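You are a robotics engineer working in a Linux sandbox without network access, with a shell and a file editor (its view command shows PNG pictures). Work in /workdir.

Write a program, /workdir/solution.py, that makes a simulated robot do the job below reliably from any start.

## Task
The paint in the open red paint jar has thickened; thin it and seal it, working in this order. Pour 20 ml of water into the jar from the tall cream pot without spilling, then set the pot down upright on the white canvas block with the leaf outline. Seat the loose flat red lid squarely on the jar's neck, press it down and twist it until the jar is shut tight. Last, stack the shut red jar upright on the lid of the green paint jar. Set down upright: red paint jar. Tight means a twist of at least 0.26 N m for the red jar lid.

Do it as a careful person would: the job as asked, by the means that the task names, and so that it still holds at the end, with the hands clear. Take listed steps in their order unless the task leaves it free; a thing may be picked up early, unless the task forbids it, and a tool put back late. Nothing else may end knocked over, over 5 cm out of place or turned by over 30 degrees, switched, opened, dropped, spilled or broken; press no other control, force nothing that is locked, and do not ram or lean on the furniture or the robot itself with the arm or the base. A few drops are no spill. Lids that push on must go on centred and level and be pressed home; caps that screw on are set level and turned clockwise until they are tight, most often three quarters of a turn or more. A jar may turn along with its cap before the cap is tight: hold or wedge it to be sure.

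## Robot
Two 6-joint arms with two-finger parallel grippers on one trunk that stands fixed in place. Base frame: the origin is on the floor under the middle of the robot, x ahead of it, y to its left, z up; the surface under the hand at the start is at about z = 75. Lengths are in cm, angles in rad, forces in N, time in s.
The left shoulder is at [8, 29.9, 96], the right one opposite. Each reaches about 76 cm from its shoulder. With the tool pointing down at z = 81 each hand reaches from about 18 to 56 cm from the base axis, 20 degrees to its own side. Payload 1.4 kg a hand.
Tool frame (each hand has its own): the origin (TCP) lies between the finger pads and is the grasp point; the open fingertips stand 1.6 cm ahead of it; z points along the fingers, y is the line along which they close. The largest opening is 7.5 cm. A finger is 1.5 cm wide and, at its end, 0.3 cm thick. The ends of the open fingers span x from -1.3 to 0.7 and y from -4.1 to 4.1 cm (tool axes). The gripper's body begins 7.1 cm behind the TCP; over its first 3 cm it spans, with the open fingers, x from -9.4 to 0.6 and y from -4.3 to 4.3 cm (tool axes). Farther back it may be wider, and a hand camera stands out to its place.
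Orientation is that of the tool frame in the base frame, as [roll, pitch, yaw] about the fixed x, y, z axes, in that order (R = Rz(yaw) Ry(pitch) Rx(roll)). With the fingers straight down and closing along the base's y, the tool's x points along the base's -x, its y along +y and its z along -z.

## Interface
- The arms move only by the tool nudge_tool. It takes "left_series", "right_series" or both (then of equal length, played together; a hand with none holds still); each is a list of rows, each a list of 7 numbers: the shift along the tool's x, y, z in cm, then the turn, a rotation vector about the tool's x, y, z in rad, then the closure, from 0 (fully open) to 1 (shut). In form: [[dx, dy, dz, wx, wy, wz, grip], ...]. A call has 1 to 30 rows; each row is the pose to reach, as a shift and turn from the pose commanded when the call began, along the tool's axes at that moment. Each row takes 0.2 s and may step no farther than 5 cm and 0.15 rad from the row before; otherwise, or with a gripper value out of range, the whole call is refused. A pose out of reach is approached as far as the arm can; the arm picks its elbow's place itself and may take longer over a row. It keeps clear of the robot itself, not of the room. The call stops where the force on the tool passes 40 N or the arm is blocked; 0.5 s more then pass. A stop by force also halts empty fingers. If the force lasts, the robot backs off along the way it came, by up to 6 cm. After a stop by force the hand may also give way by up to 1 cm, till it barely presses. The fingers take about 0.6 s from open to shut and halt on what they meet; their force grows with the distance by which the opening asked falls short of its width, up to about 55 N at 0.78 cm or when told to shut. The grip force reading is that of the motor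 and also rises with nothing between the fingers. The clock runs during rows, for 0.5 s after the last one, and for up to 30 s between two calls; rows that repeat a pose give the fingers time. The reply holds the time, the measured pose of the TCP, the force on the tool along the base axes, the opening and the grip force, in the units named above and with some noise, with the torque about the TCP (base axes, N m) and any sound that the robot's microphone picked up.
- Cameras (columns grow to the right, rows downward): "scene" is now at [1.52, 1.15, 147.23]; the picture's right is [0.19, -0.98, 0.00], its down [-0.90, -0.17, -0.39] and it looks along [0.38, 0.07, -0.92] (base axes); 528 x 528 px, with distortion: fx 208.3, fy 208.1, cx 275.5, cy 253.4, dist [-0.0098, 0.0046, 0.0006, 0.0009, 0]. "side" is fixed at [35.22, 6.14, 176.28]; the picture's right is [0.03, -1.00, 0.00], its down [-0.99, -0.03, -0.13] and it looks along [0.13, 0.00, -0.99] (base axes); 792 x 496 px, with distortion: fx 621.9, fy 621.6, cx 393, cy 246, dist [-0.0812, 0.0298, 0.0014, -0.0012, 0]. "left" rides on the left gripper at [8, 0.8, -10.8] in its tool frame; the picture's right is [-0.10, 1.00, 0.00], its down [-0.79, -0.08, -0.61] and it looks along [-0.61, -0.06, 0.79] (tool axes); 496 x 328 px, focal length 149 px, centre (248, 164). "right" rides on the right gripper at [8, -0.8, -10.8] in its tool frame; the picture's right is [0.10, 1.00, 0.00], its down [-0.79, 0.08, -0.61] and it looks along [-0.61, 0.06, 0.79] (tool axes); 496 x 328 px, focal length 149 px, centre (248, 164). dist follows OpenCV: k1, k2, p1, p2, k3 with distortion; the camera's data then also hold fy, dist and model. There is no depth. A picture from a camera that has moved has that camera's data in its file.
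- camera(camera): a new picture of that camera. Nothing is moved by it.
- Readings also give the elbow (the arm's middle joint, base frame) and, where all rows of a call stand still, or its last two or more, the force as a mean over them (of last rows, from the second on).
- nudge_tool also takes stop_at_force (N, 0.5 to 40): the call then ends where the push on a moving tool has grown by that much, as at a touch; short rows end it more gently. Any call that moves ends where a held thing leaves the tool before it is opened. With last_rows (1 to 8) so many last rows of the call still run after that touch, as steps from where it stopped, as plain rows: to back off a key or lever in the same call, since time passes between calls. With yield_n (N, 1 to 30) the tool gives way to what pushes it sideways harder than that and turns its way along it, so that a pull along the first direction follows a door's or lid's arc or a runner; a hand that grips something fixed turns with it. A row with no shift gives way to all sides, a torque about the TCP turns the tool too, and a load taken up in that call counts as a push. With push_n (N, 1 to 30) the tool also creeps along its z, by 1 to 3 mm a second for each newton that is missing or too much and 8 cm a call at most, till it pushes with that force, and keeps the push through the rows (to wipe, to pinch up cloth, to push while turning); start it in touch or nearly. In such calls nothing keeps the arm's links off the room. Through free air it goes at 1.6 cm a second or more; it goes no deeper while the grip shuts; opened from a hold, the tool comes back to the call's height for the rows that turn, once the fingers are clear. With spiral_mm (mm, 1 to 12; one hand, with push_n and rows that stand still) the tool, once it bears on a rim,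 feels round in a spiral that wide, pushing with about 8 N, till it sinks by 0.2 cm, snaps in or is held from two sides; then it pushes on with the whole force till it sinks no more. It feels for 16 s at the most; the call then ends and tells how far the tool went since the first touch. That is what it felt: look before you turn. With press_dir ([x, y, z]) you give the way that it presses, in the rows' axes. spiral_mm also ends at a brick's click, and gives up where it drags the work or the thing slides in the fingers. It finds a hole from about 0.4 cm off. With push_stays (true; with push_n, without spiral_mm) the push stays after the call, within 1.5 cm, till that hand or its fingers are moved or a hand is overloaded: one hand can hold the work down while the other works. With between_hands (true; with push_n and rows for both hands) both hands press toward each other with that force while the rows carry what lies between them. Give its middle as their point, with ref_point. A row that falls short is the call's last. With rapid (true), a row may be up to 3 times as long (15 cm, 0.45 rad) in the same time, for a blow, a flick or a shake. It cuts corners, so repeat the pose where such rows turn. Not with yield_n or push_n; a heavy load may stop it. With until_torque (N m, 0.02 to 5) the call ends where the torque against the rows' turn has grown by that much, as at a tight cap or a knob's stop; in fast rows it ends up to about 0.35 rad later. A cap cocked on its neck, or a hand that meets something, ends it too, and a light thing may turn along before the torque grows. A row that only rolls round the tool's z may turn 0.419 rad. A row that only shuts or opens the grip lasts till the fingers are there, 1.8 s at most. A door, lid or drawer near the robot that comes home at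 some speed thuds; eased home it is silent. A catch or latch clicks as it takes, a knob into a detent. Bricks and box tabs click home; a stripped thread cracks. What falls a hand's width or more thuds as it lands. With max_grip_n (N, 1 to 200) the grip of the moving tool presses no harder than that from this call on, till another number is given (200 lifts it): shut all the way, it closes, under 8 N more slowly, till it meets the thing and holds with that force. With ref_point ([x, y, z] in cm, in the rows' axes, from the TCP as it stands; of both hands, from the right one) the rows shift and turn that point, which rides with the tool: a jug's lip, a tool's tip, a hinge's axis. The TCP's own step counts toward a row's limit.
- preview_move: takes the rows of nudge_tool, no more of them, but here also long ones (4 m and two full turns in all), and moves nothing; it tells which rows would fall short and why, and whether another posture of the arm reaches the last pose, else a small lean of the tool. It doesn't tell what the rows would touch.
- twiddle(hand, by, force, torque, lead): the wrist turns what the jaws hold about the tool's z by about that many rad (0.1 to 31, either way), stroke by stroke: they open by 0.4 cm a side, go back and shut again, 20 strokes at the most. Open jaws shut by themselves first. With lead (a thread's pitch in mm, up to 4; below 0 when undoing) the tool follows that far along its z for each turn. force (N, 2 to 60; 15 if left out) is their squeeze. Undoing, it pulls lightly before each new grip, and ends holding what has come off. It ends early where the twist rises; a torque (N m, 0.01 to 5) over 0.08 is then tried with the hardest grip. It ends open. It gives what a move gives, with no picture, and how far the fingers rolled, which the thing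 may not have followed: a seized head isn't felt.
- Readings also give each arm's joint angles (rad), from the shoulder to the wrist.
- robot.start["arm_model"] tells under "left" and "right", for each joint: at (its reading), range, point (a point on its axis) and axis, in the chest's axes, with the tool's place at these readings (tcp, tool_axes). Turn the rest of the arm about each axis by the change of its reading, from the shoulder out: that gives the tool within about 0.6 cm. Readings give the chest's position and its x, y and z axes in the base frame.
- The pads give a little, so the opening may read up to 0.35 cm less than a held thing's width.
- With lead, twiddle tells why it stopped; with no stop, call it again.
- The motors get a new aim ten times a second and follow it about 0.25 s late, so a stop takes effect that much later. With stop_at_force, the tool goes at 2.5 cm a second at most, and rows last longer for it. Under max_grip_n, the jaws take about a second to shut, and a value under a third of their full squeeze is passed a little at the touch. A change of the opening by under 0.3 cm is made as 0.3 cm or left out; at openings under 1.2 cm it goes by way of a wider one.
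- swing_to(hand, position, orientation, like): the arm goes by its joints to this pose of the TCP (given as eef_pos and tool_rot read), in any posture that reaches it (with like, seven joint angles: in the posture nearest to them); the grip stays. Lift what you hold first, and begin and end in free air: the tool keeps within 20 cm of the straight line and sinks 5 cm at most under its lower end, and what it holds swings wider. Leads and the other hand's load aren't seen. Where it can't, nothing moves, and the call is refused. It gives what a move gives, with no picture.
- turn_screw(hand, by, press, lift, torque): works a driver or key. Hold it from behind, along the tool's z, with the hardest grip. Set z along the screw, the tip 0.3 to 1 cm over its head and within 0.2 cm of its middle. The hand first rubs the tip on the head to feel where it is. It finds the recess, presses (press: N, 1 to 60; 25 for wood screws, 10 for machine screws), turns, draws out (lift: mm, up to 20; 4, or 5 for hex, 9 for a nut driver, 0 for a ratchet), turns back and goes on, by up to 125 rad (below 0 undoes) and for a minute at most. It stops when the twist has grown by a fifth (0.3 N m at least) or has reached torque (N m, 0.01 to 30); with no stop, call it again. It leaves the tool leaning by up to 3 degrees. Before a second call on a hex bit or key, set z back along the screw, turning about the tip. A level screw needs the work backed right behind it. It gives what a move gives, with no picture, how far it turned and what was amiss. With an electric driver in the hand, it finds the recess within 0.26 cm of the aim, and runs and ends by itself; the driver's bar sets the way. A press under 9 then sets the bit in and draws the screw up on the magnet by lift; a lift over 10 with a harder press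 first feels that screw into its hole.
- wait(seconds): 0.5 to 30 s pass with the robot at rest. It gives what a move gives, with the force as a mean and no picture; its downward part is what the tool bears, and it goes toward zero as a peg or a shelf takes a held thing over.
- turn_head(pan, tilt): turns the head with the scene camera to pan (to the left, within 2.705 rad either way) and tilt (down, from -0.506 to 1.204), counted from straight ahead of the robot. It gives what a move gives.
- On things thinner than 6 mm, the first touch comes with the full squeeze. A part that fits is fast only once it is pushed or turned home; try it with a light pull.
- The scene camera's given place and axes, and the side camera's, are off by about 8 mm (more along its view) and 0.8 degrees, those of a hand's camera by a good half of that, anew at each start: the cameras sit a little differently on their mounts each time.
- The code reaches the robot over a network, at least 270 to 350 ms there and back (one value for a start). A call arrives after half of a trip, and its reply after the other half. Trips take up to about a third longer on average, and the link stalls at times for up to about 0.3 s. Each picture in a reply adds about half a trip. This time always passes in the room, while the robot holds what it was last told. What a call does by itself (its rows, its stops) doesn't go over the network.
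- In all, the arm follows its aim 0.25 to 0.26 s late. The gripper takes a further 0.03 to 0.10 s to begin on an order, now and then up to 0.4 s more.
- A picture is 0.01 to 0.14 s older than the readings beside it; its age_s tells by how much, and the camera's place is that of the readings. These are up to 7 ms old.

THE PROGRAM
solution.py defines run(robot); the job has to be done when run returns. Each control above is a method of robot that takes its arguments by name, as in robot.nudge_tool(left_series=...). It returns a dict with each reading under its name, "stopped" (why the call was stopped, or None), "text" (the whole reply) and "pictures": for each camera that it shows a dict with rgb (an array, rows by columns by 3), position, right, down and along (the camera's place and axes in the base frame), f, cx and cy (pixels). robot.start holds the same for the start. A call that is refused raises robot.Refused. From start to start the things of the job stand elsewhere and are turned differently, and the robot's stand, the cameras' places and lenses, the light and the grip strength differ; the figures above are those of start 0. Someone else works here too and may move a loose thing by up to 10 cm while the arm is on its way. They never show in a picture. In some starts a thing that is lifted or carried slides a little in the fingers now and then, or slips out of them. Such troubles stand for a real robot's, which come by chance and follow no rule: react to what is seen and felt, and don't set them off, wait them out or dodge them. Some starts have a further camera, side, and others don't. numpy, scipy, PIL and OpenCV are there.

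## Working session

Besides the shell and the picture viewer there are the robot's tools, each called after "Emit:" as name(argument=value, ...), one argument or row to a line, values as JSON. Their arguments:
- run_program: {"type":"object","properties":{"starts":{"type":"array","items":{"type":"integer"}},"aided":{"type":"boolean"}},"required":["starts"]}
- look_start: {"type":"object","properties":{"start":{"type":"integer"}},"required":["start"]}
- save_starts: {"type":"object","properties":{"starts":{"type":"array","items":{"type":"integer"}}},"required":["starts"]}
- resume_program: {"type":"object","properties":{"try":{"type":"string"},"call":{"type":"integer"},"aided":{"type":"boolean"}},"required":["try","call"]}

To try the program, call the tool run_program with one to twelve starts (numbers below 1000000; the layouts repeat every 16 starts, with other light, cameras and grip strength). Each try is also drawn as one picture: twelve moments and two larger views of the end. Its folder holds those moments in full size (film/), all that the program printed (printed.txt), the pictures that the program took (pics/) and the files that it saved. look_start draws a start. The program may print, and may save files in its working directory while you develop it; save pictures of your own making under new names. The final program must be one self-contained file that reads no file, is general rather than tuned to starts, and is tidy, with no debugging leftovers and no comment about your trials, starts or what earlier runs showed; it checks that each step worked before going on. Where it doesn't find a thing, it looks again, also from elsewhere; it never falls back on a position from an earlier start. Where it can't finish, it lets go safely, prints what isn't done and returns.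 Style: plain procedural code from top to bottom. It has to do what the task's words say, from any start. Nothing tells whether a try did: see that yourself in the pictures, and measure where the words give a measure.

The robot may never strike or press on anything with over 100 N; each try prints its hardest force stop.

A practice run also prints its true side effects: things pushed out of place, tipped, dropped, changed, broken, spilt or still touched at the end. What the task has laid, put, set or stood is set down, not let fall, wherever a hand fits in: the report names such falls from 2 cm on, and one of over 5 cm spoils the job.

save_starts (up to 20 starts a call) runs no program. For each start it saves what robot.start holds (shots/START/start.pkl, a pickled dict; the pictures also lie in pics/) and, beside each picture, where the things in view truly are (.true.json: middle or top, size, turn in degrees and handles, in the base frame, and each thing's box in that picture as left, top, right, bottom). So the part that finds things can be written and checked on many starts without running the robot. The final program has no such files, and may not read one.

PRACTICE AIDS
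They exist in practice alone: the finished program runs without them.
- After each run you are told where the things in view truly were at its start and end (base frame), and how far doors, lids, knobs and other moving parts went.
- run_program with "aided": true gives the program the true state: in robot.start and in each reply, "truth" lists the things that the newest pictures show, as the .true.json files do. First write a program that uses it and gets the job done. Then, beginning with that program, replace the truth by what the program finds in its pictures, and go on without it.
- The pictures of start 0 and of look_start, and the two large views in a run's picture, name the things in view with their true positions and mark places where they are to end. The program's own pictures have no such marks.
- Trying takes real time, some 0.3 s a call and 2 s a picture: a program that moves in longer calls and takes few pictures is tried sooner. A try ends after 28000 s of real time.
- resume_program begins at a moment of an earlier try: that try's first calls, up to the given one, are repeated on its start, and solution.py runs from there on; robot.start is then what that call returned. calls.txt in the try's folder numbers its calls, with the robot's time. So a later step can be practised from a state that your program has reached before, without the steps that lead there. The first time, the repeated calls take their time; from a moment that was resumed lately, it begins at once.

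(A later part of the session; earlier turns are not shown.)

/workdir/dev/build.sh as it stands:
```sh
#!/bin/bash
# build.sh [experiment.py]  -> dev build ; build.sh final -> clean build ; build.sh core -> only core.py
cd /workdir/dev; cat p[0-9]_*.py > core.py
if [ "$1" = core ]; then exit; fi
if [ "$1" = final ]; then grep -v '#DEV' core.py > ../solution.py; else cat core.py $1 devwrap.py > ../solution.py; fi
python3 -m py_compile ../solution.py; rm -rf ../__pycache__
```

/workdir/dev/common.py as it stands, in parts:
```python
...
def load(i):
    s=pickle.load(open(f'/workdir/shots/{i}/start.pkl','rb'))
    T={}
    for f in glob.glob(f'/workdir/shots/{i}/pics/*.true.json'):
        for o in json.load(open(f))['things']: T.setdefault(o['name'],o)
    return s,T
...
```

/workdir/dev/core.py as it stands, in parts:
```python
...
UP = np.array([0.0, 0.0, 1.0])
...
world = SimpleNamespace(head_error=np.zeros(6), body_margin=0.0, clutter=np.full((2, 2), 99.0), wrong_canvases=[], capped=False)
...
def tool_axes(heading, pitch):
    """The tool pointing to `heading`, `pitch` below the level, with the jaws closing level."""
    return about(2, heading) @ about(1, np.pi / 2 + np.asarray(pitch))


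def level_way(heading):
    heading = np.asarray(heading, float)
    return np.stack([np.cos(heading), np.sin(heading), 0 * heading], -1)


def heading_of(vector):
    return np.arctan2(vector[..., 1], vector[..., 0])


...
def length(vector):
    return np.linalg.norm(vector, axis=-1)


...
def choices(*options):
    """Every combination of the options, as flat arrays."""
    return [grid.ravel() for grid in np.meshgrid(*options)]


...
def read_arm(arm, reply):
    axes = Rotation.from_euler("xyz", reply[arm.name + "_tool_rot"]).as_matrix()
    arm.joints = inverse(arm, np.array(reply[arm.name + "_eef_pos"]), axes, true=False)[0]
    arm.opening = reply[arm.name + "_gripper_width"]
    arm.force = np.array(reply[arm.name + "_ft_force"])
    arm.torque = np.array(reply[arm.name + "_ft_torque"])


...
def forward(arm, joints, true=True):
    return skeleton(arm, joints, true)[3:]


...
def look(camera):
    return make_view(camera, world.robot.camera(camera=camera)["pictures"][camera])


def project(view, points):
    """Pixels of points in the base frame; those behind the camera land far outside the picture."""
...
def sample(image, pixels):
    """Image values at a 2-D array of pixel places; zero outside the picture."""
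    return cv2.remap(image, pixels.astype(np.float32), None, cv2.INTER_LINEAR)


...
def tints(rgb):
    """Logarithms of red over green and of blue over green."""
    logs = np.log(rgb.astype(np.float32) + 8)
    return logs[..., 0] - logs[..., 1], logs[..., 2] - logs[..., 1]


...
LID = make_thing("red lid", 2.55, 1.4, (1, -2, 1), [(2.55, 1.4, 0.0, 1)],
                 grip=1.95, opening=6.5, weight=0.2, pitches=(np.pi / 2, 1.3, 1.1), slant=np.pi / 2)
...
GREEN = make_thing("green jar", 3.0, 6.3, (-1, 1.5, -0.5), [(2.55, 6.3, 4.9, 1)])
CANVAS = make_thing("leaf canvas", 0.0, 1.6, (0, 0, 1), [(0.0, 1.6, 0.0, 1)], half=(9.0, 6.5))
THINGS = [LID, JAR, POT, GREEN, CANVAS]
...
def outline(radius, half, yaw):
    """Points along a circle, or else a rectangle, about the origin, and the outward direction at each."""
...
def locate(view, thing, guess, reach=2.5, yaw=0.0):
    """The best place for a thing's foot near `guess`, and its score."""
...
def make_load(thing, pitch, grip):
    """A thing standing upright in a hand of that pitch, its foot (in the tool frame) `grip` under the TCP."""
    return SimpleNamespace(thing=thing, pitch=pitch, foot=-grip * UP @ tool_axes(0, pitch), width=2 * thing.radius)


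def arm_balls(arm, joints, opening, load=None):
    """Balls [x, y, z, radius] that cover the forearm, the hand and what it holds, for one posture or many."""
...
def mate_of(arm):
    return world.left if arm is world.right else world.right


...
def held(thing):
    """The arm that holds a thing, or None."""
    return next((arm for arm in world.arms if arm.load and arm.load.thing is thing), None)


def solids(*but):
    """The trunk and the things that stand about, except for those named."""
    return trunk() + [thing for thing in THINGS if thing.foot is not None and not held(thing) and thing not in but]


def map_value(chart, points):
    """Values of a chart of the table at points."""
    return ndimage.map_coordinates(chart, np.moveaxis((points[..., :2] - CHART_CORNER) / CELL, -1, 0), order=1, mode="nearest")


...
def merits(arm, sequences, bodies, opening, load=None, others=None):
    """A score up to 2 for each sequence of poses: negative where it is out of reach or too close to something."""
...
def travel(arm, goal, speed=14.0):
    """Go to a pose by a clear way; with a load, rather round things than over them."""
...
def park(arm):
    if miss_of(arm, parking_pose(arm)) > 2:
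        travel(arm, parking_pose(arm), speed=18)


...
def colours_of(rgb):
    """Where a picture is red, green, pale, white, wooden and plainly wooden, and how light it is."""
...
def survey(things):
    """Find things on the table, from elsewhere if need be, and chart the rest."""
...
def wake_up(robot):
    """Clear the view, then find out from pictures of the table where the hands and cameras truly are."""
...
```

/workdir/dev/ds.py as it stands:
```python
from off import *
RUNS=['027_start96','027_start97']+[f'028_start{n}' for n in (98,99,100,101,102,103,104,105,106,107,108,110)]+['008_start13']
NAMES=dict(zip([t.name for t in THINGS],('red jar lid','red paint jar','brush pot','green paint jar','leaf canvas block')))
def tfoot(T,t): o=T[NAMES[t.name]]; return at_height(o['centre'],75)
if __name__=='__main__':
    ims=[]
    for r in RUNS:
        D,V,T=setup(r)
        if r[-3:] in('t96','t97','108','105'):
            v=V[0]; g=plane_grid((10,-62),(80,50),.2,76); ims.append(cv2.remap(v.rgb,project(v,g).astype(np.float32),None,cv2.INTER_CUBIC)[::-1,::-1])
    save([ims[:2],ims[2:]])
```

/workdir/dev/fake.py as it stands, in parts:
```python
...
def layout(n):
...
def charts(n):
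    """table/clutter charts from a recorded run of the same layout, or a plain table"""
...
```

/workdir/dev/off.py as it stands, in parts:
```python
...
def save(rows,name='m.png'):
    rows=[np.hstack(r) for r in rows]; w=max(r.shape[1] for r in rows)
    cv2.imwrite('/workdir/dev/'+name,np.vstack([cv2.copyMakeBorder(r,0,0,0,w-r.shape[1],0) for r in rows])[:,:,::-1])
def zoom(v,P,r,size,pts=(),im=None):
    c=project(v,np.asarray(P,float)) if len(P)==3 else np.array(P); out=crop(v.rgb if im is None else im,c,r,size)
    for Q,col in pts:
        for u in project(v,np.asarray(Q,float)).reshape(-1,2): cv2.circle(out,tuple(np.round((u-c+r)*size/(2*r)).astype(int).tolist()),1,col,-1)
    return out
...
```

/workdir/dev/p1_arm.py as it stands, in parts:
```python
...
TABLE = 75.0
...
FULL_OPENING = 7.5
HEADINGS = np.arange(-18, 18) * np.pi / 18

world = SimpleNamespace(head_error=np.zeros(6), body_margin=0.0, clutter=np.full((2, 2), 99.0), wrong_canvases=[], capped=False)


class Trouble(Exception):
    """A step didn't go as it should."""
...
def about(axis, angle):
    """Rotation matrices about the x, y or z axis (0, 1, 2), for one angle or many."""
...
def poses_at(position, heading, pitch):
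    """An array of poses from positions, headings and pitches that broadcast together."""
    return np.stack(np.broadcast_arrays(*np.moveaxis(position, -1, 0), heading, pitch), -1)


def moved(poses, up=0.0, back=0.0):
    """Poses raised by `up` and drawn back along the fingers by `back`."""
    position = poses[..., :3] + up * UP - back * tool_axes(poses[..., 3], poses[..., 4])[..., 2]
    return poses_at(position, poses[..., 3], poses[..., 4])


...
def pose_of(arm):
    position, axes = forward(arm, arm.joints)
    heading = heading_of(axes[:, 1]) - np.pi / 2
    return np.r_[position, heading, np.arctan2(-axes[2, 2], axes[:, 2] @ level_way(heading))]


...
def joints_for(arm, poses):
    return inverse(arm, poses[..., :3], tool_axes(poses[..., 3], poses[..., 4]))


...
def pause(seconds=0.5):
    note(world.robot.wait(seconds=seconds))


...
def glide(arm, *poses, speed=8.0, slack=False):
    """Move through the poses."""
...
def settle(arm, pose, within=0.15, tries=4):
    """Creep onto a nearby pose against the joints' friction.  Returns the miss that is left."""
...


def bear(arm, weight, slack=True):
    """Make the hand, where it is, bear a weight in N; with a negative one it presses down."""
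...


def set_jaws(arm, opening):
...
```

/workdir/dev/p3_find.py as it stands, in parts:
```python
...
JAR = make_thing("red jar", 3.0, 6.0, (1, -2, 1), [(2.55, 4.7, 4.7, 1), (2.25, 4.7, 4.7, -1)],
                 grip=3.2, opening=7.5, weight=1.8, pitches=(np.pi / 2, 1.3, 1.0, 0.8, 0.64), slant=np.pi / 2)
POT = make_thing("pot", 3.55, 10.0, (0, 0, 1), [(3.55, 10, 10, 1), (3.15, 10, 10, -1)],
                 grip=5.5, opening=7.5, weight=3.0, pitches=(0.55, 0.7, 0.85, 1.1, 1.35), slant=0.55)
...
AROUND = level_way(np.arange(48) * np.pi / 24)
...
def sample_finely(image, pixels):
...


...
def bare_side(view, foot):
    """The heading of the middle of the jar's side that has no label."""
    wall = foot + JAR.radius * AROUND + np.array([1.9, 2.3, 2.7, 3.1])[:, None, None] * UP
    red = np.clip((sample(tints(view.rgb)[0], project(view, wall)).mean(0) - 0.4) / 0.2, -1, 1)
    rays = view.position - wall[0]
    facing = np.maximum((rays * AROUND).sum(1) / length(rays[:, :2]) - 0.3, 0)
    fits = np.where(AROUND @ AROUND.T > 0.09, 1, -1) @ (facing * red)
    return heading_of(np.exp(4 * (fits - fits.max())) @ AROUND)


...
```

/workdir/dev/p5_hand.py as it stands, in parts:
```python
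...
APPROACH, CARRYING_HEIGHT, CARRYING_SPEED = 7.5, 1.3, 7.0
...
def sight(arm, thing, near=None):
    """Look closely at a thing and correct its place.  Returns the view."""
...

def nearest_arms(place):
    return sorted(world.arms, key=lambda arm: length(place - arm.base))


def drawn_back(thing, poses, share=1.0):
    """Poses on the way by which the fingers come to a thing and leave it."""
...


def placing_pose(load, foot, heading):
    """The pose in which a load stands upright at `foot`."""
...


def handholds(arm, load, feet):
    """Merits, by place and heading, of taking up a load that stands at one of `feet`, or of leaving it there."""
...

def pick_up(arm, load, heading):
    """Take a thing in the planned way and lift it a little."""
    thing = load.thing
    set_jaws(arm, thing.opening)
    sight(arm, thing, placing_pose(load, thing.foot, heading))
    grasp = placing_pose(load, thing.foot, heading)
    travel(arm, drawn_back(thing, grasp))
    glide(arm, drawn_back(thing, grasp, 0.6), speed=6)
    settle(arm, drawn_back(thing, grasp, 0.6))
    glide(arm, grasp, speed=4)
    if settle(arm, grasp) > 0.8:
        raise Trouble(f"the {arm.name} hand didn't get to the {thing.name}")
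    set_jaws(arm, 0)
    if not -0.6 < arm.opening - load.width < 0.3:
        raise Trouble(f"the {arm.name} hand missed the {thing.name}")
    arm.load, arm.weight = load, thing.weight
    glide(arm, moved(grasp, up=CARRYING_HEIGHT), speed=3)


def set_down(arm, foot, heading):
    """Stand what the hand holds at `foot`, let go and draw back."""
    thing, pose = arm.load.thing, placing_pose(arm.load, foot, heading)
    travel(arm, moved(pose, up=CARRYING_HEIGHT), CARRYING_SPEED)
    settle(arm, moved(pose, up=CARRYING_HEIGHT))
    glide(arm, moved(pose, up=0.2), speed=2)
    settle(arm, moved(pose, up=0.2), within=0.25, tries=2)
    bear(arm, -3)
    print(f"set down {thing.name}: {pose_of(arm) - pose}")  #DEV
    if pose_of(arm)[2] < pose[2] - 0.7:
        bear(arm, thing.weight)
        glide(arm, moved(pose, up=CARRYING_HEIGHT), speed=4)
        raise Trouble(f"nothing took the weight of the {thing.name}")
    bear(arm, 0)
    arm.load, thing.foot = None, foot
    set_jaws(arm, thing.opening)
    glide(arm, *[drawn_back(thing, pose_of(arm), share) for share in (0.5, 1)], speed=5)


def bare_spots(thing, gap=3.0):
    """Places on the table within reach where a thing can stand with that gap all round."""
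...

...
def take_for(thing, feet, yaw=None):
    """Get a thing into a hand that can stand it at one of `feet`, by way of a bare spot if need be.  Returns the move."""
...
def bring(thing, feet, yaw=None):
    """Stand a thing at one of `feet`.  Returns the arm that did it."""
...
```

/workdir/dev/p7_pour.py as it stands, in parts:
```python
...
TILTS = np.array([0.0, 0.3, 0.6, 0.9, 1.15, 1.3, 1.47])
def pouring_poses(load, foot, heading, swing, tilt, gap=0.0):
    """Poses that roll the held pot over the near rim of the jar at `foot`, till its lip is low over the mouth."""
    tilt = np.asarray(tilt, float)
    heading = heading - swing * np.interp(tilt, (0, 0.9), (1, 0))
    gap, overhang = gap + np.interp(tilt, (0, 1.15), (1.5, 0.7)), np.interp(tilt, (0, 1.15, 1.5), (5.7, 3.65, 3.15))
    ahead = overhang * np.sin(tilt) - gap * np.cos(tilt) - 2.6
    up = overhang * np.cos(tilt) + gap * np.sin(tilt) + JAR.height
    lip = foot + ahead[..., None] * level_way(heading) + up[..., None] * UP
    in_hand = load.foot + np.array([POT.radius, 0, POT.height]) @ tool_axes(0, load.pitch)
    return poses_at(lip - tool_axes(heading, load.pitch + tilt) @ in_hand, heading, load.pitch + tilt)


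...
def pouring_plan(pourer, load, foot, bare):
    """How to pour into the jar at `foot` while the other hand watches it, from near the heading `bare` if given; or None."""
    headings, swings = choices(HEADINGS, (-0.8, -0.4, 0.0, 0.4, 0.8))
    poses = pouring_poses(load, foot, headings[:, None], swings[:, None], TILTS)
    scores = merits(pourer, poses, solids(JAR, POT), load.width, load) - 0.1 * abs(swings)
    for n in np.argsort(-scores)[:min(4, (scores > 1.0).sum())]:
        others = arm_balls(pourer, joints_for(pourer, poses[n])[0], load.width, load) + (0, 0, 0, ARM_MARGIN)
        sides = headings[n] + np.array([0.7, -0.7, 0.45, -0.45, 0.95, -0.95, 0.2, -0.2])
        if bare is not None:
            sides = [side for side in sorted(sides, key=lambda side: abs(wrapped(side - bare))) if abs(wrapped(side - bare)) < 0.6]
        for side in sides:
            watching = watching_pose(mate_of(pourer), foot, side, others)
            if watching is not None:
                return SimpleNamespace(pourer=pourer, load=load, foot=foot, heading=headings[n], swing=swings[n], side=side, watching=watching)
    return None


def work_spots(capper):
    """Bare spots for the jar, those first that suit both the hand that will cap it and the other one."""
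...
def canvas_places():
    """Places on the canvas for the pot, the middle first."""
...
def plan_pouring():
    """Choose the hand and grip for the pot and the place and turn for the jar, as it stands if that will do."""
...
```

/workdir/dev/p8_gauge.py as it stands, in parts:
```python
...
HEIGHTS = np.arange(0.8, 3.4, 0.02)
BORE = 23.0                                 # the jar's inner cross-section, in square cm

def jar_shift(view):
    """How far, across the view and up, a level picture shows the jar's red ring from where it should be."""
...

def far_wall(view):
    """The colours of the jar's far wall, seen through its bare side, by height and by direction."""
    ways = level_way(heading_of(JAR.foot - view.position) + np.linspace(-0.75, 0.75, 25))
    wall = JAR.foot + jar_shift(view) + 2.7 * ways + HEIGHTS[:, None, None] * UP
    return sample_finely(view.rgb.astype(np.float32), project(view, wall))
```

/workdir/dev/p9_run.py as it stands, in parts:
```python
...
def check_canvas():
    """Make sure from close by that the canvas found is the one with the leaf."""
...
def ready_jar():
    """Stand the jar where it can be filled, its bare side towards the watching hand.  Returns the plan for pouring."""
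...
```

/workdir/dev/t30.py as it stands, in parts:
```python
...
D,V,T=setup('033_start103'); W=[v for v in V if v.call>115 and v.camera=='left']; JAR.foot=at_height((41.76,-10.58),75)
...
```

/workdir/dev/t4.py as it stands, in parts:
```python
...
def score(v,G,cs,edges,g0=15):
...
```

```bash
cd /workdir/dev && python3 - <<'E'
s=open('p3_find.py').read()
s=s.replace("np.array([1.9, 2.3, 2.7, 3.1])","np.array([2.1, 2.5, 2.9])")
s=s.replace("red = np.clip((sample(tints(view.rgb)[0], project(view, wall)).mean(0) - 0.4) / 0.2, -1, 1)","coloured = np.clip((sample(np.subtract(*tints(view.rgb)), project(view, wall)).mean(0) - 0.52) / 0.2, -1, 1)")
s=s.replace("(facing * red)","(facing * coloured)")
open('p3_find.py','w').write(s)
s=open('p8_gauge.py').read()
a=s.index("def far_wall")
s=s[:a]+'''def liquid_level(view):
    """The height of the liquid: the topmost clear change of colour on the jar's far wall, seen through its bare side."""
    ways = level_way(heading_of(JAR.foot - view.position) + np.linspace(-0.75, 0.75, 25))
    wall = JAR.foot + jar_shift(view) + 2.7 * ways + HEIGHTS[:, None, None] * UP
    colours = sample_finely(view.rgb.astype(np.float32), project(view, wall))
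    changes = length(ndimage.gaussian_filter1d(np.median(colours, 1), 2.5, axis=0, order=1))
    peaks = np.flatnonzero((changes == ndimage.maximum_filter1d(changes, 9)) & (changes > 0.5 * changes.max()))
    near = changes * (abs(HEIGHTS - HEIGHTS[peaks[-1]]) < 0.11)
    print(f"peaks {HEIGHTS[peaks]} {changes[peaks]}")  #DEV
    return np.average(HEIGHTS, weights=np.maximum(near - 0.5 * near.max(), 0))


def pot_shift(view, arm):
    """How far the held pot has slid between the fingers, in the tool frame, from where a picture shows its rim; and a score."""
    position, axes = forward(arm, arm.joints)
    upright = axes @ tool_axes(0, arm.load.pitch).T
    ahead, up = choices(np.arange(-2, 2, 0.06), np.arange(-2, 2, 0.06))
    shifts = np.c_[ahead, 0 * up, up] @ upright.T
    mouths = position + axes @ arm.load.foot + POT.height * upright[:, 2] + shifts[:, None]
    light = np.log(view.rgb.mean(-1, keepdims=True) + 8)
    rim, inside = [sample_finely(light, project(view, mouths + radius * AROUND @ upright.T)) for radius in (3.36, 2.85)]
    scores = np.tanh((rim - inside) / 0.25).mean((1, 2)) - 0.02 * length(shifts)
    world.dbg = mouths[scores.argmax()] + 3.36 * AROUND @ upright.T  #DEV
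    return shifts[scores.argmax()] @ axes, scores.max()
'''
open('p8_gauge.py','w').write(s)
s=open('t30.py').read()
s=s[:s.index("Fs=")]+'''
R=world.right; R.load=make_load(POT,0.7,5.5); ims=[]
for v in W:
    read_arm(R,D['log'][v.call-2]['reply'])
    sh,sc=pot_shift(v,R)
    print(v.call,'%.2f'%liquid_level(v),sh@tool_axes(0,.7).T,'%.2f'%sc)
    if v.call in(136,142,154,158): ims.append(zoom(v,world.dbg.mean(0),30,300,[(world.dbg,(0,255,0))])[::-1,::-1])
save([ims])
'''
open('t30.py','w').write(s)
E
./build.sh core; python3 t30.py | grep -v ring | paste - - | cut -c1-220
```

```text
['2:-1', '59:-0', '62:5', '-75:-2', '-161:-19', '-44:25', '143:38']	['119:32', '178:-47', '-102:-1', '-10:9', '47:-37', '138:41', '-163:-17', '-72:-3']
['0:180', '-150:-30', '127:53']	peaks [1.2  1.68 1.9  2.14] [5.56 3.99 4.02 3.35]
126 2.14 [-0.14  0.    1.96] 0.40	peaks [1.22 1.84 2.08] [7.16 4.78 3.68]
129 2.08 [1.36 0.   1.66] 0.27	peaks [1.2 1.7] [6.46 5.9 ]
136 1.70 [ 0.1   0.   -0.08] 0.51	peaks [1.24 1.72] [3.54 5.69]
140 1.72 [ 0.28 -0.   -0.08] 0.59	peaks [1.18 1.78 2.12] [4.54 3.35 2.43]
142 2.12 [ 0.28  0.   -0.08] 0.60	peaks [1.16 1.76] [5.06 3.4 ]
144 1.76 [ 0.34 -0.   -0.08] 0.63	peaks [1.18 1.68] [5.92 4.08]
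146 1.69 [ 0.34  0.   -0.08] 0.62	peaks [1.18 1.7 ] [4.82 4.79]
148 1.70 [ 0.52 -0.   -0.02] 0.43	peaks [1.2 1.7] [3.56 4.43]
150 1.71 [ 0.52  0.   -0.08] 0.47	peaks [1.46 1.92] [6.26 5.77]
152 1.94 [ 0.7  -0.   -0.14] 0.48	peaks [1.78 2.24] [ 9.48 11.14]
154 2.23 [ 0.64  0.   -0.14] 0.48	peaks [1.98 2.5 ] [7.3  8.17]
156 2.49 [-0.68 -0.    1.6 ] 0.44	peaks [2.24 2.66] [11.19 10.41]
158 2.65 [-0.74  0.    1.6 ] 0.48	peaks [2.24 2.66] [7.56 8.37]
161 2.65 [ 0.34 -0.    1.9 ] 0.37	peaks [2.24 2.64] [8.37 7.83]
163 2.63 [0.22 0.   1.96] 0.32	
```

View /workdir/dev/m.png

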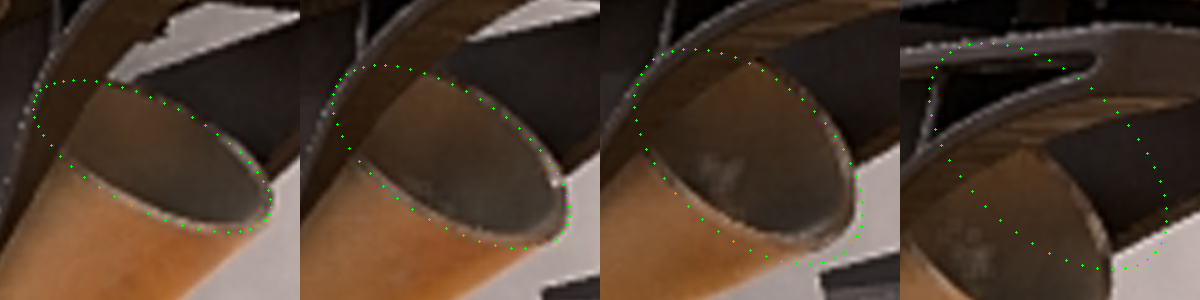

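```bash
cd /workdir/dev && python3 - <<'E'
s=open('p8_gauge.py').read()
a=s.index("def liquid_level")
s=s[:a]+'''def liquid_level(view):
    """The height at which the liquid meets the dark back of the label, seen through the jar's bare side."""
    ways = level_way(heading_of(JAR.foot - view.position) + np.linspace(-0.75, 0.75, 25))
    wall = JAR.foot + jar_shift(view) + 2.7 * ways + HEIGHTS[:, None, None] * UP
    glow = sample_finely(view.rgb.astype(np.float32), project(view, wall)) @ (2, -1, 0)
    steps = -ndimage.gaussian_filter1d(np.median(glow, 1), 3, axis=0, order=1)
    near = steps * (abs(HEIGHTS - HEIGHTS[steps.argmax()]) < 0.2)
    print(f"step {steps.max():.1f} next {(steps - near).max():.1f}")  #DEV
    return np.average(HEIGHTS, weights=np.maximum(near - 0.4 * near.max(), 0))


def pot_shift(view, arm):
    """How far the held pot has slid between the fingers, in the tool frame, from where a picture shows its rim; and a score."""
    position, axes = forward(arm, arm.joints)
    upright = axes @ tool_axes(0, arm.load.pitch).T
    ahead, up = choices(np.arange(-2, 2, 0.05), np.arange(-2, 2, 0.05))
    shifts = np.c_[ahead, 0 * up, up] @ upright.T
    mouths = position + axes @ arm.load.foot + POT.height * upright[:, 2] + shifts[:, None]
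    light = np.log(view.rgb.astype(np.float32) + 8)
    inside, rim, outside = [sample_finely(light, project(view, mouths + radius * AROUND @ upright.T)) for radius in (3.0, 3.35, 3.7)]
    edges = np.minimum((rim - inside).mean(-1), length(rim - outside))
    scores = np.tanh(edges / 0.15).mean(1) - 0.03 * length(shifts)
    world.dbg = mouths[scores.argmax()] + 3.36 * AROUND @ upright.T  #DEV
    return shifts[scores.argmax()] @ axes, scores.max()
'''
open('p8_gauge.py','w').write(s)
E
./build.sh core; python3 t30.py | grep -v ring | tail -n +4| paste - - | cut -c1-220
```

```text
step 5.3 next 3.4	126 1.79 [-0.25  0.    1.95] 0.23
step 6.7 next 1.9	129 1.80 [0.25 0.   1.9 ] 0.16
step 6.1 next 3.1	136 1.75 [ 0.1  -0.   -0.05] 0.53
step 6.5 next 1.4	140 1.72 [ 0.25 -0.   -0.1 ] 0.51
step 5.2 next 2.0	142 1.80 [ 0.25  0.   -0.05] 0.53
step 4.9 next 1.8	144 1.79 [ 0.3  -0.   -0.05] 0.54
step 4.8 next 2.9	146 1.73 [ 0.25  0.   -0.05] 0.52
step 4.8 next 2.3	148 1.75 [ 0.6  0.  -0.3] 0.35
step 4.6 next 2.1	150 1.77 [ 0.55  0.   -0.35] 0.36
step 3.0 next 1.3	152 2.00 [-0.1  0.  -0.1] 0.43
step 5.6 next 1.6	154 2.23 [-0.15 -0.   -0.1 ] 0.48
step 4.1 next 1.4	156 2.49 [-0.4  0.  -0.2] 0.41
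step 5.5 next 1.0	158 2.65 [ 0.2 -0.  -0.1] 0.40
step 4.3 next 1.4	161 2.64 [ 0.55 -0.    1.85] 0.24
step 4.2 next 1.3	163 2.62 [0.5  0.   1.95] 0.23
```

View /workdir/dev/m.png

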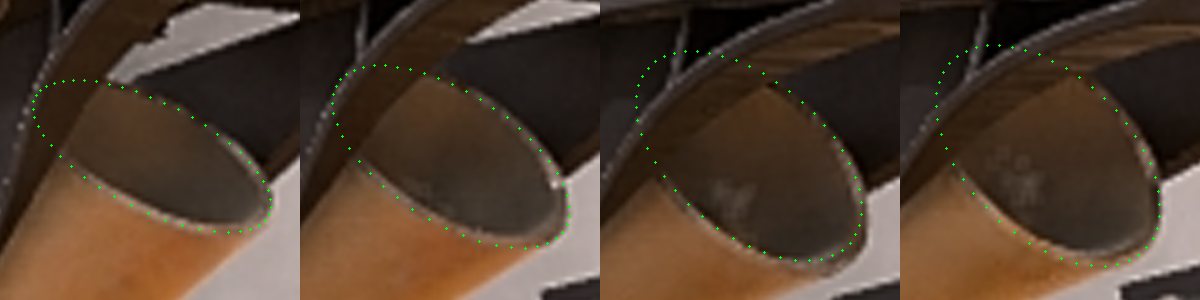

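```bash
cd /workdir/dev
cat e8.py; cat ../runs/025*/printed.txt | cut -c1-170
```

```text
REPLAY=('008_start13',48)
def experiment(robot):
    prelude(robot); print('END PRELUDE')
    a=world.left; b=world.right
    G=poses_at(LID.foot+1.95*UP,HEAD,np.pi/2); m=merits(a,np.stack([moved(G,6),G],1),solids(LID),6.5)
    g=G[m.argmax()]; travel(a,moved(g,6)); pause(); see(a,LID); g[:3]=LID.foot+1.95*UP
    set_jaws(a,6.5)
    glide(a,moved(g,3),g,speed=5); settle(a,g)
    set_jaws(a,0); st(a,'grip')
    glide(a,moved(g,8))
    g=poses_at(JAR.foot+13*UP,heading_of(JAR.foot-a.base)+1.8,np.pi/2); g[:3]+=3*level_way(g[3]); glide(a,g); pause(); v=see(a,JAR)
    p,R=forward(a,v.joints); f,s=locate(v,LID,p-1.9*UP,1.0); off=R.T@(f-p); print('in hand',off,s)
    g=poses_at(JAR.foot+(6.5+1.9)*UP-at_height(f-p,0),g[3],np.pi/2)
    glide(a,g); print(settle(a,g,.08)); st(a,'over'); look('left'); tr(LID,JAR)
    glide(a,moved(g,-1.2),speed=2); st(a,'down'); look('left'); tr(LID,JAR)
    bear(a,-8); st(a,'pushed'); look('left'); tr(LID,JAR)
    g[2]=pose_of(a)[2]; h0=g[3]; g[3]-=3.6; glide(a,g,speed=20,slack=True); st(a,'tw'); look('left'); tr(LID,JAR)
    bear(a,0); set_jaws(a,6.6); st(a,'open'); g[3]+=2.4; g[2]=pose_of(a)[2]; glide(a,g,speed=20); settle(a,g); st(a,'back'); set_jaws(a,0); bear(a,-6); st(a,'regrip'); look('left'); tr(LID,JAR)
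    for k in range(3):
        g[3]-=.7; glide(a,g,speed=16,slack=True); st(a,'tw'); look('left'); tr(LID,JAR)
    bear(a,0); g=pose_of(a); g[4]=np.pi/2; a.weight=1.5; glide(a,moved(g,4),speed=4); st(a,'lift'); look('left'); tr(LID,JAR)
    F=np.array([39,3,84.]); h=heading_of(F-b.base)-.3
    k=poses_at(F+1.7*UP,h,.27); JAR.foot=LID.foot=None
    travel(b,moved(k,back=9)); 
    g=poses_at(F+6.6*UP,h+.3,np.pi/2); glide(a,moved(g,1),g); settle(a,g); st(a,'meet'); print(a.aim-a.joints,a.droop); look('left'); tr(LID,JAR)
    look('right'); look('scene')
    glide(b,moved(k,back=4.5),speed=5); settle(b,moved(k,back=4.5)); look('right'); glide(b,k,speed=4); print(settle(b,k)); st(b,'at jar'); look('right'); look('left'); look('scene'); tr(LID,JAR)
    set_jaws(b,0); st(b,'grip'); st(a); look('right'); tr(LID,JAR); print('HELD')
    q=joints_for(a,g)[0]
    for n in range(5):
        g[3]-=.1; glide(a,g,speed=4,slack=True); pause(); st(a,'tw'); st(b); print((a.aim-a.joints)[5]*10); look('left'); tr(LID,JAR)
        if abs(a.torque[2])>.7: break
#103 [0.1 0.2]
#109 0.35872390065612786
#110 grip r [39.86  9.29 85.79  0.49  0.09] roll 0.005 F [-0.2 -1.   0.3] T [0.01 0.13 0.09] w 5.8
#110  l [39.92  8.98 90.36  1.29  1.57] roll 0.002 F [-0.3 -1.2 -0.7] T [-0.11 -0.11 -0.04] w 4.93
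#113 0.73 0.15 -0.06 j7 -0.09 j6 0.04 154.0 2.5999999999999943
#116 0.66 0.26 -0.12 j7 -0.22 j6 0.06 150.0 2.6999999999999886
#119 0.59 0.34 -0.18 j7 -0.25 j6 0.09 146.0 2.5999999999999943
#122 0.52 0.4 -0.25 j7 -0.32 j6 0.12 143.0 2.5999999999999943
#125 0.45 0.47 -0.35 j7 -0.39 j6 0.18 139.0 2.700000000000003
#128 0.39 0.54 -0.36 j7 -0.52 j6 0.25 135.0 2.700000000000003
#131 0.31 0.53 -0.42 j7 -0.55 j6 0.28 132.0 2.700000000000003
#134 0.29 0.99 -0.78 j7 -0.97 j6 0.42 130.0 2.700000000000003
#137 0.27 1.32 -1.11 j7 -1.42 j6 0.62 130.0 2.6000000000000085
#137 cpu 12
```

```bash
cd /workdir/dev && python3 - <<'E'
s=open('p7_pour.py').read()
s=s.replace("(5.7, 3.65, 3.15)","(5.7, 3.4, 2.85)")
s=s.replace("sides = headings[n] + np.array([0.7, -0.7, 0.45, -0.45, 0.95, -0.95, 0.2, -0.2])","sides = headings[n] + np.array([0.7, -0.7, 0.95, -0.95, 0.5, -0.5])")
open('p7_pour.py','w').write(s)

s=open('p8_gauge.py').read()
s=s.replace('''    return shifts[scores.argmax()]


def liquid''','''    if scores.max() < 12:
        raise Trouble("the red jar isn't where it was")
    return shifts[scores.argmax()]


def liquid''')
s=s.replace("BORE = 23.0  ","WANTED = 20.0\nFLOW = 250.0                                # what leaves the pot for each rad of further tilt\nBORE = 24.0  ")
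s+='''

def pour(plan):
    """Tip the held pot step by step till the level in the jar has risen by what is still missing."""
    arm, watcher = plan.pourer, mate_of(plan.pourer)
    set_jaws(watcher, 0)
    travel(watcher, plan.watching)
    travel(arm, pouring_poses(arm.load, JAR.foot, plan.heading, plan.swing, 0, gap=0.6), CARRYING_SPEED)
    pause()
    before, levels = world.poured, [liquid_level(look(watcher.name))]
    try:
        glide(arm, *pouring_poses(arm.load, JAR.foot, plan.heading, plan.swing, TILTS[1:5], gap=0.8), speed=10)
        pause()
        view = look(watcher.name)
        levels.append(liquid_level(view))
        shift, score = pot_shift(view, arm)
        print(f"pot shift {shift @ tool_axes(0, arm.load.pitch).T} score {score:.2f}")  #DEV
        if score > 0.3:
            arm.load.foot = arm.load.foot + shift
        tilt = 1.2
        glide(arm, pouring_poses(arm.load, JAR.foot, plan.heading, plan.swing, tilt), speed=4)
        settle(arm, pouring_poses(arm.load, JAR.foot, plan.heading, plan.swing, tilt))
        while world.poured < WANTED - 1.2:
            tilt += np.clip((WANTED - world.poured) / FLOW, 0.008, 0.04)
            if tilt > 1.65:
                raise Trouble("no more water comes from the pot")
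            glide(arm, pouring_poses(arm.load, JAR.foot, plan.heading, plan.swing, tilt), speed=6)
            pause(2.5)
            level = liquid_level(look(watcher.name))
            if level < np.mean(levels) + 0.07 and world.poured == before:
                levels.append(level)
            else:
                world.poured = before + BORE * (level - np.mean(levels))
            print(f"tilt {tilt:.3f} is {pose_of(arm)[4] - arm.load.pitch:.3f} level {level:.2f} poured {world.poured:.1f}")  #DEV
    finally:
        if arm.load:
            tilts = TILTS[TILTS < pose_of(arm)[4] - arm.load.pitch - 0.05][::-1]
            glide(arm, *pouring_poses(arm.load, JAR.foot, plan.heading, plan.swing, np.r_[tilts, 0], gap=0.6), speed=12)
    pause(1.0)
    world.poured = before + BORE * (liquid_level(look(watcher.name)) - np.mean(levels))
    print(f"poured {world.poured:.0f} ml")
    park(watcher)
'''
open('p8_gauge.py','w').write(s)

s=open('p1_arm.py').read()
s=s.replace("wrong_canvases=[], capped=False)","wrong_canvases=[],\n                        poured=0.0, capped=False)")
open('p1_arm.py','w').write(s)

s=open('p5_hand.py').read()
s=s.replace('''def nearest_arms(place):''','''def check_still_there(arm, thing):
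    """Make sure at the last moment that the hand's camera sees no bare wood where a thing should be."""
    view = look(arm.name)
    rim, outward = outline(thing.radius, thing.half, thing.yaw)
    places = thing.foot + min(thing.height, 1.6) * UP + np.linspace(0, rim - 1.3 * outward, 5)[1:]
    share = sample(colours_of(view.rgb).plain.astype(np.float32), project(view, places)).mean()
    print(f"wood on {thing.name} {share:.2f}")  #DEV
    if share > 0.3:
        raise Trouble(f"the {thing.name} isn't where it was")


def nearest_arms(place):''')
s=s.replace('''    travel(arm, drawn_back(thing, grasp))
''','''    travel(arm, drawn_back(thing, grasp))
    if thing is not JAR:
        check_still_there(arm, thing)
''')
s=s.replace("arm.load, arm.weight = load, thing.weight\n","arm.load, arm.weight = load, thing.weight\n")
s=s.replace('''    settle(arm, moved(pose, up=CARRYING_HEIGHT))
''','''    settle(arm, moved(pose, up=CARRYING_HEIGHT))
    if thing is POT and foot[2] > TABLE + 1:
        check_still_there(arm, CANVAS)
''')
open('p5_hand.py','w').write(s)
E
cat > p8_seal.py <<'E'


# ---------------------------------------------------------------- shutting the jar

SEAT = 4.9                                  # the height of the shut lid's lower edge over the jar's foot
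STROKE = np.linspace(1.7, -1.7, 7)          # the hand's headings in a clockwise stroke, from the arm's bearing
TIGHT = 0.6                                 # the twist to be read, in N m: what is asked for, the wrists' friction and a reserve


def twist_merits(arm, feet):
    """Merits of making a whole stroke on the lid of the jar at each of `feet`."""
    headings = heading_of(feet - arm.base)[:, None] + STROKE
    return merits(arm, poses_at(feet[:, None] + 8 * UP, headings, np.pi / 2), solids(JAR, LID), LID.opening)


def choose_capper():
    """The hand that takes the lid from above and twists it on.  Lid and jar are moved where that needs it."""
    load = make_load(LID, np.pi / 2, LID.grip)
    for _ in range(3):
        arms = [arm for arm in nearest_arms(JAR.foot) if handholds(arm, load, [LID.foot]).max() > 0]
        for arm in arms:
            if twist_merits(arm, JAR.foot[None])[0] > 1.1:
                return arm, load
        if arms:
            spots = work_spots(arms[0])
            bring(JAR, spots[twist_merits(arms[0], spots) > 1.5][:1])
        else:
            bring(LID, work_spots(nearest_arms(LID.foot)[0])[:20])
    raise Trouble("no hand reaches both the lid and the jar from above")


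def seat_lid(arm):
    """Lower the held lid squarely onto the jar's neck and press it down."""
    heading = heading_of(JAR.foot - arm.base) + STROKE[0]
    view = sight(arm, JAR, poses_at(JAR.foot, heading, np.pi / 2))
    position, axes = forward(arm, view.joints)
    foot, score = locate(view, LID, position + axes @ arm.load.foot, reach=1.0)
    print(f"lid in hand {(foot - position) @ axes} {score:.2f}")  #DEV
    if score > 0.2:
        arm.load.foot = (foot - position) @ axes
    seated = placing_pose(arm.load, JAR.foot + SEAT * UP, heading)
    travel(arm, moved(seated, up=3), CARRYING_SPEED)
    glide(arm, moved(seated, up=1.6), speed=3)
    settle(arm, moved(seated, up=1.6), within=0.08)
    glide(arm, moved(seated, up=0.4), speed=2)
    bear(arm, -8)
    print(f"lid pressed {pose_of(arm) - seated}")  #DEV
    if pose_of(arm)[2] > seated[2] + 0.6:
        bear(arm, LID.weight)
        glide(arm, moved(seated, up=3), speed=4)
        raise Trouble("the lid didn't go down on the neck")


def regrip(arm, pose):
    """Let go of the lid, turn back to a pose and take the lid again."""
    load, arm.load = arm.load, None
    set_jaws(arm, LID.opening)
    glide(arm, pose, speed=20)
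    settle(arm, pose)
    set_jaws(arm, 0)
    if not -0.6 < arm.opening - load.width < 0.3:
        raise Trouble(f"the {arm.name} hand missed the lid")
    arm.load = load


def screw_on(arm):
    """Turn the seated lid down its thread in two strokes; the hand then has the jar by its lid."""
    headings = heading_of(JAR.foot - arm.base) + STROKE
    for press in (8, 18):
        bear(arm, -press)
        z = pose_of(arm)[2]
        poses = placing_pose(arm.load, JAR.foot, headings)
        glide(arm, *moved(poses, up=z - poses[0, 2])[1:], speed=18, slack=True)
        print(f"twisted: z {z:.2f} -> {pose_of(arm)[2]:.2f} T {arm.torque} F {arm.force}")  #DEV
        bear(arm, 0)
        if not world.capped:
            mark_capped(arm)
            regrip(arm, placing_pose(arm.load, JAR.foot, headings[0]))


def lid_hold():
    """The jar, held from above by its lid."""
    load = make_load(JAR, np.pi / 2, SEAT + LID.grip)
    load.width = 2 * LID.radius
    return load


def mark_capped(arm):
    """From now on jar and lid are one thing."""
    world.capped, LID.foot, arm.load = True, None, lid_hold()
    JAR.height, JAR.rims = SEAT + LID.height, [(LID.radius, SEAT + LID.height, SEAT, 1)]


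def meeting(capper):
    """Where to lift the jar by its lid, and the pose in which the other hand, level, can then take its body."""
    holder, bodies = mate_of(capper), solids(JAR)
    x, y = choices(np.arange(-12, 13, 3), np.arange(-12, 13, 3))
    for foot in (JAR.foot + np.c_[x, y, np.full(len(x), 9.0)])[np.argsort(np.hypot(x, y))]:
        holds = poses_at(foot + 1.7 * UP, HEADINGS, 0.1)
        twists = placing_pose(capper.load, foot, HEADINGS[:, None] + (0.8, 0.35, -0.1, -0.6))
        scores = np.minimum(merits(holder, np.stack([moved(holds, back=back) for back in (0, 4.5, 9)], 1), bodies, FULL_OPENING) + 0.7,
                            merits(capper, twists, bodies, LID.opening))
        for n in np.argsort(-scores)[:(scores > 1.4).sum()]:
            others = arm_balls(capper, joints_for(capper, twists[n])[0], LID.opening).reshape(-1, 4)
            balls = arm_balls(holder, joints_for(holder, holds[n])[0], FULL_OPENING)
            if (cdist(balls[:, :3], others[:, :3]) - balls[:, 3:] - others[:, 3]).min() > 0.6 and map_value(world.table, foot[None]) > 4:
                return foot, holds[n]
    raise Trouble("the hands can't meet at the jar")


def tighten(capper):
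    """Lift the jar by its lid, hold its body with the other hand and twist till the lid is tight."""
    holder = mate_of(capper)
    foot, hold = meeting(capper)
    print(f"meeting {foot} {hold}")  #DEV
    first = placing_pose(capper.load, foot, hold[3] + 0.8)
    regrip(capper, placing_pose(capper.load, JAR.foot, first[3]))
    set_jaws(holder, FULL_OPENING)
    capper.weight = JAR.weight
    glide(capper, moved(pose_of(capper), up=CARRYING_HEIGHT), speed=3)
    travel(capper, first, CARRYING_SPEED)
    settle(capper, first)
    travel(holder, moved(hold, back=9))
    glide(holder, moved(hold, back=4.5), speed=5)
    settle(holder, moved(hold, back=4.5))
    glide(holder, hold, speed=4)
    settle(holder, hold, within=0.25)
    set_jaws(holder, 0)
    print(f"held {holder.opening} {capper.opening}")  #DEV
    if not -0.6 < holder.opening - 2 * JAR.radius < 0.3:
        raise Trouble(f"the {holder.name} hand missed the jar")
    for _ in range(3):
        turned = twist = 0.0
        while turned < 1.4 and twist < TIGHT:
            turned += 0.06 if twist > 0.25 else 0.14
            glide(capper, placing_pose(capper.load, foot, first[3] - turned), speed=4, slack=True)
            pause()
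            twist = (capper.torque[2] - holder.torque[2]) / 2
            print(f"turned {turned:.2f} twist {twist:.2f} {capper.torque[2]} {holder.torque[2]} F {capper.force}")  #DEV
        bear(capper, JAR.weight)
        if twist >= TIGHT:
            print(f"the lid is tight: {twist:.2f} N m read")
            set_jaws(holder, FULL_OPENING)
            glide(holder, moved(pose_of(holder), back=9), speed=5)
            return park(holder)
        regrip(capper, first)
    raise Trouble("the lid doesn't get tight")
E
python3 - <<'E'
s=open('/workdir/dev/p9_run.py').read()
s+='''

def thin_paint():
    if world.poured < WANTED - 2.5:
        check_canvas()
        plan = ready_jar()
        sight(mate_of(plan.pourer), JAR, plan.watching)
        pick_up(plan.pourer, plan.load, plan.taking)
        pour(plan)
    if abs(world.poured - WANTED) > 2.5:
        print(f"the level shows {world.poured:.0f} ml instead of {WANTED:.0f} ml")


def put_pot_away():
    arm = bring(POT, canvas_places())
    sight(arm, POT)
    print(f"pot on canvas at {(POT.foot - CANVAS.foot) @ about(2, CANVAS.yaw)}")  #DEV
    if (abs((POT.foot - CANVAS.foot) @ about(2, CANVAS.yaw))[:2] > np.subtract(CANVAS.half, POT.radius - 0.5)).any():
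        raise Trouble("the pot doesn't stand wholly on the canvas")


def shut_jar():
    if world.capped:
        spots = work_spots(nearest_arms(JAR.foot)[0])
        arm = nearest_arms(JAR.foot)[0]
        if twist_merits(arm, JAR.foot[None])[0] < 1.1:
            bring(JAR, spots[twist_merits(arm, spots) > 1.5][:1])
        pick_up(arm, lid_hold(), heading_of(JAR.foot - arm.base), lift=0)
    else:
        arm, load = choose_capper()
        pick_up(arm, load, HEADINGS[handholds(arm, load, [LID.foot]).argmax()])
        seat_lid(arm)
        screw_on(arm)
    tighten(arm)


def stack_jar():
    move = take_for(JAR, [GREEN.foot + GREEN.height * UP])
    sight(move.arm, GREEN, placing_pose(move.arm.load, move.foot, move.leaving))
    set_down(move.arm, GREEN.foot + GREEN.height * UP, move.leaving)
    sight(move.arm, JAR)
    print(f"stacked off by {JAR.foot - GREEN.foot}")  #DEV
    if length(JAR.foot[:2] - GREEN.foot[:2]) > 1.5:
        raise Trouble("the red jar doesn't stand in the middle of the green lid")


def back_off(arm):
    """Take an empty hand away from whatever it is at."""
    arm.weight = 0.0
    if arm.closure > 0 and arm.opening > 1:
        bear(arm, 0)
        set_jaws(arm, FULL_OPENING)
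    if pose_of(arm)[2] < 92:
        for back, up in ((8, 0), (5, 0), (2, 4), (0, 6)):
            if joints_for(arm, moved(pose_of(arm), up, back))[1] > 0:
                return glide(arm, moved(pose_of(arm), up, back), speed=5, slack=True)


def put_back(arm):
    """Stand what a hand holds where it came from, or else on the nearest bare spot."""
    thing = arm.load.thing
    spots = bare_spots(thing, gap=2.0)
    bring(thing, [thing.foot, *spots[np.argsort(length(spots - thing.foot))[:15]]])


def make_safe():
    """Put down what is held and clear both hands, the empty ones first."""
    for arm in sorted(world.arms, key=lambda arm: arm.load is not None):
        for action in (put_back, put_back) * bool(arm.load) + (back_off, park):
            try:
                if bool(arm.load) == (action is put_back):
                    action(arm)
            except (Trouble, world.robot.Refused) as trouble:
                print(trouble)


def run(robot):
    steps = [(thin_paint, "pouring 20 ml of water into the red jar", THINGS),
             (put_pot_away, "standing the pot on the leaf canvas", THINGS),
             (shut_jar, "shutting the red jar tight", [LID, JAR, GREEN]),
             (stack_jar, "stacking the red jar on the green jar", [JAR, GREEN])]
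    troubles, surveyed = 0, False
    wake_up(robot)
    while steps and troubles < 8:
        step, _, things = steps[0]
        try:
            if not surveyed:
                survey([thing for thing in things if not (thing is LID and world.capped) and not held(thing)])
                surveyed = True
            step()
            steps.pop(0)
        except (Trouble, robot.Refused) as trouble:
            print(trouble)
            troubles, surveyed = troubles + 1, False
            make_safe()
    make_safe()
    print("not done: " + "; ".join(text for _, text, _ in steps) if steps else "done")
'''
open('/workdir/dev/p9_run.py','w').write(s)
s=open('/workdir/dev/p5_hand.py').read()
s=s.replace("def pick_up(arm, load, heading):","def pick_up(arm, load, heading, lift=CARRYING_HEIGHT):").replace("glide(arm, moved(grasp, up=CARRYING_HEIGHT), speed=3)\n\n\ndef set_down","glide(arm, moved(grasp, up=lift), speed=3)\n\n\ndef set_down")
open('/workdir/dev/p5_hand.py','w').write(s)
E
cat > t32.py <<'E'
from fake import *
import time
for n in range(16):
    charts(n); layout(n); t0=time.time()
    p=plan_pouring(); JAR.foot=p.foot; POT.foot=CANVAS.foot+1.6*UP
    load=make_load(LID,np.pi/2,LID.grip)
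    s=f'{n} {p.pourer.name} {p.foot[:2]} '+' '.join(f'{a.name[0]} lid {handholds(a,load,[LID.foot]).max():.1f} tw {twist_merits(a,JAR.foot[None])[0]:.1f}' for a in world.arms)
    for a in world.arms:
        if twist_merits(a,JAR.foot[None])[0]>1.1:
            a.load=lid_hold(); LID.foot=None
            try: f,h=meeting(a); s+=f' | meet {a.name[0]} {f-JAR.foot} h {np.degrees(h[3]):.0f}'
            except Trouble as e: s+=' | '+str(e)
            a.load=None
    print(s,'%.1f'%(time.time()-t0))
E
./build.sh core; python3 t32.py
```

```text
0 right [38  6] l lid 2.0 tw 2.0 r lid -8.8 tw -9.0 | the hands can't meet at the jar 0.7
1 right [41.3 -1.4] l lid 2.0 tw 1.5 r lid 2.0 tw 2.0 | the hands can't meet at the jar | the hands can't meet at the jar 0.6
2 right [32  8] l lid 2.0 tw 2.0 r lid 1.8 tw 1.9 | the hands can't meet at the jar | the hands can't meet at the jar 0.8
3 right [32  8] l lid 2.0 tw 2.0 r lid -8.8 tw 1.9 | the hands can't meet at the jar | the hands can't meet at the jar 0.8
4 right [34 -2] l lid 1.9 tw 2.0 r lid 1.6 tw 2.0 | the hands can't meet at the jar | the hands can't meet at the jar 0.7
5 right [38  4] l lid 1.8 tw 2.0 r lid -8.8 tw 1.7 | the hands can't meet at the jar | the hands can't meet at the jar 0.7
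6 right [34  0] l lid 2.0 tw 2.0 r lid -8.8 tw 2.0 | the hands can't meet at the jar | the hands can't meet at the jar 0.9
7 right [ 42 -10] l lid 1.5 tw -9.0 r lid 1.9 tw 2.0 | the hands can't meet at the jar 0.6
8 right [38  4] l lid 1.9 tw 2.0 r lid 1.3 tw 1.7 | the hands can't meet at the jar | the hands can't meet at the jar 0.7
9 right [42  2] l lid 1.9 tw 2.0 r lid 1.8 tw -9.0 | the hands can't meet at the jar 0.4
10 right [32  6] l lid 2.0 tw 2.0 r lid 0.7 tw 2.0 | the hands can't meet at the jar | the hands can't meet at the jar 0.8
11 right [34  8] l lid 2.0 tw 2.0 r lid -8.8 tw 1.6 | the hands can't meet at the jar | the hands can't meet at the jar 0.8
12 right [46.6 -4.5] l lid 1.8 tw -9.0 r lid 2.0 tw -9.0 0.1
13 right [ 30 -10] l lid 2.0 tw 1.7 r lid 2.0 tw 2.0 | the hands can't meet at the jar | the hands can't meet at the jar 0.7
14 right [40  2] l lid 2.0 tw 2.0 r lid -8.8 tw 1.7 | the hands can't meet at the jar | the hands can't meet at the jar 0.7
15 right [38  4] l lid 2.0 tw 2.0 r lid -8.8 tw 1.7 | the hands can't meet at the jar | the hands can't meet at the jar 0.7
```

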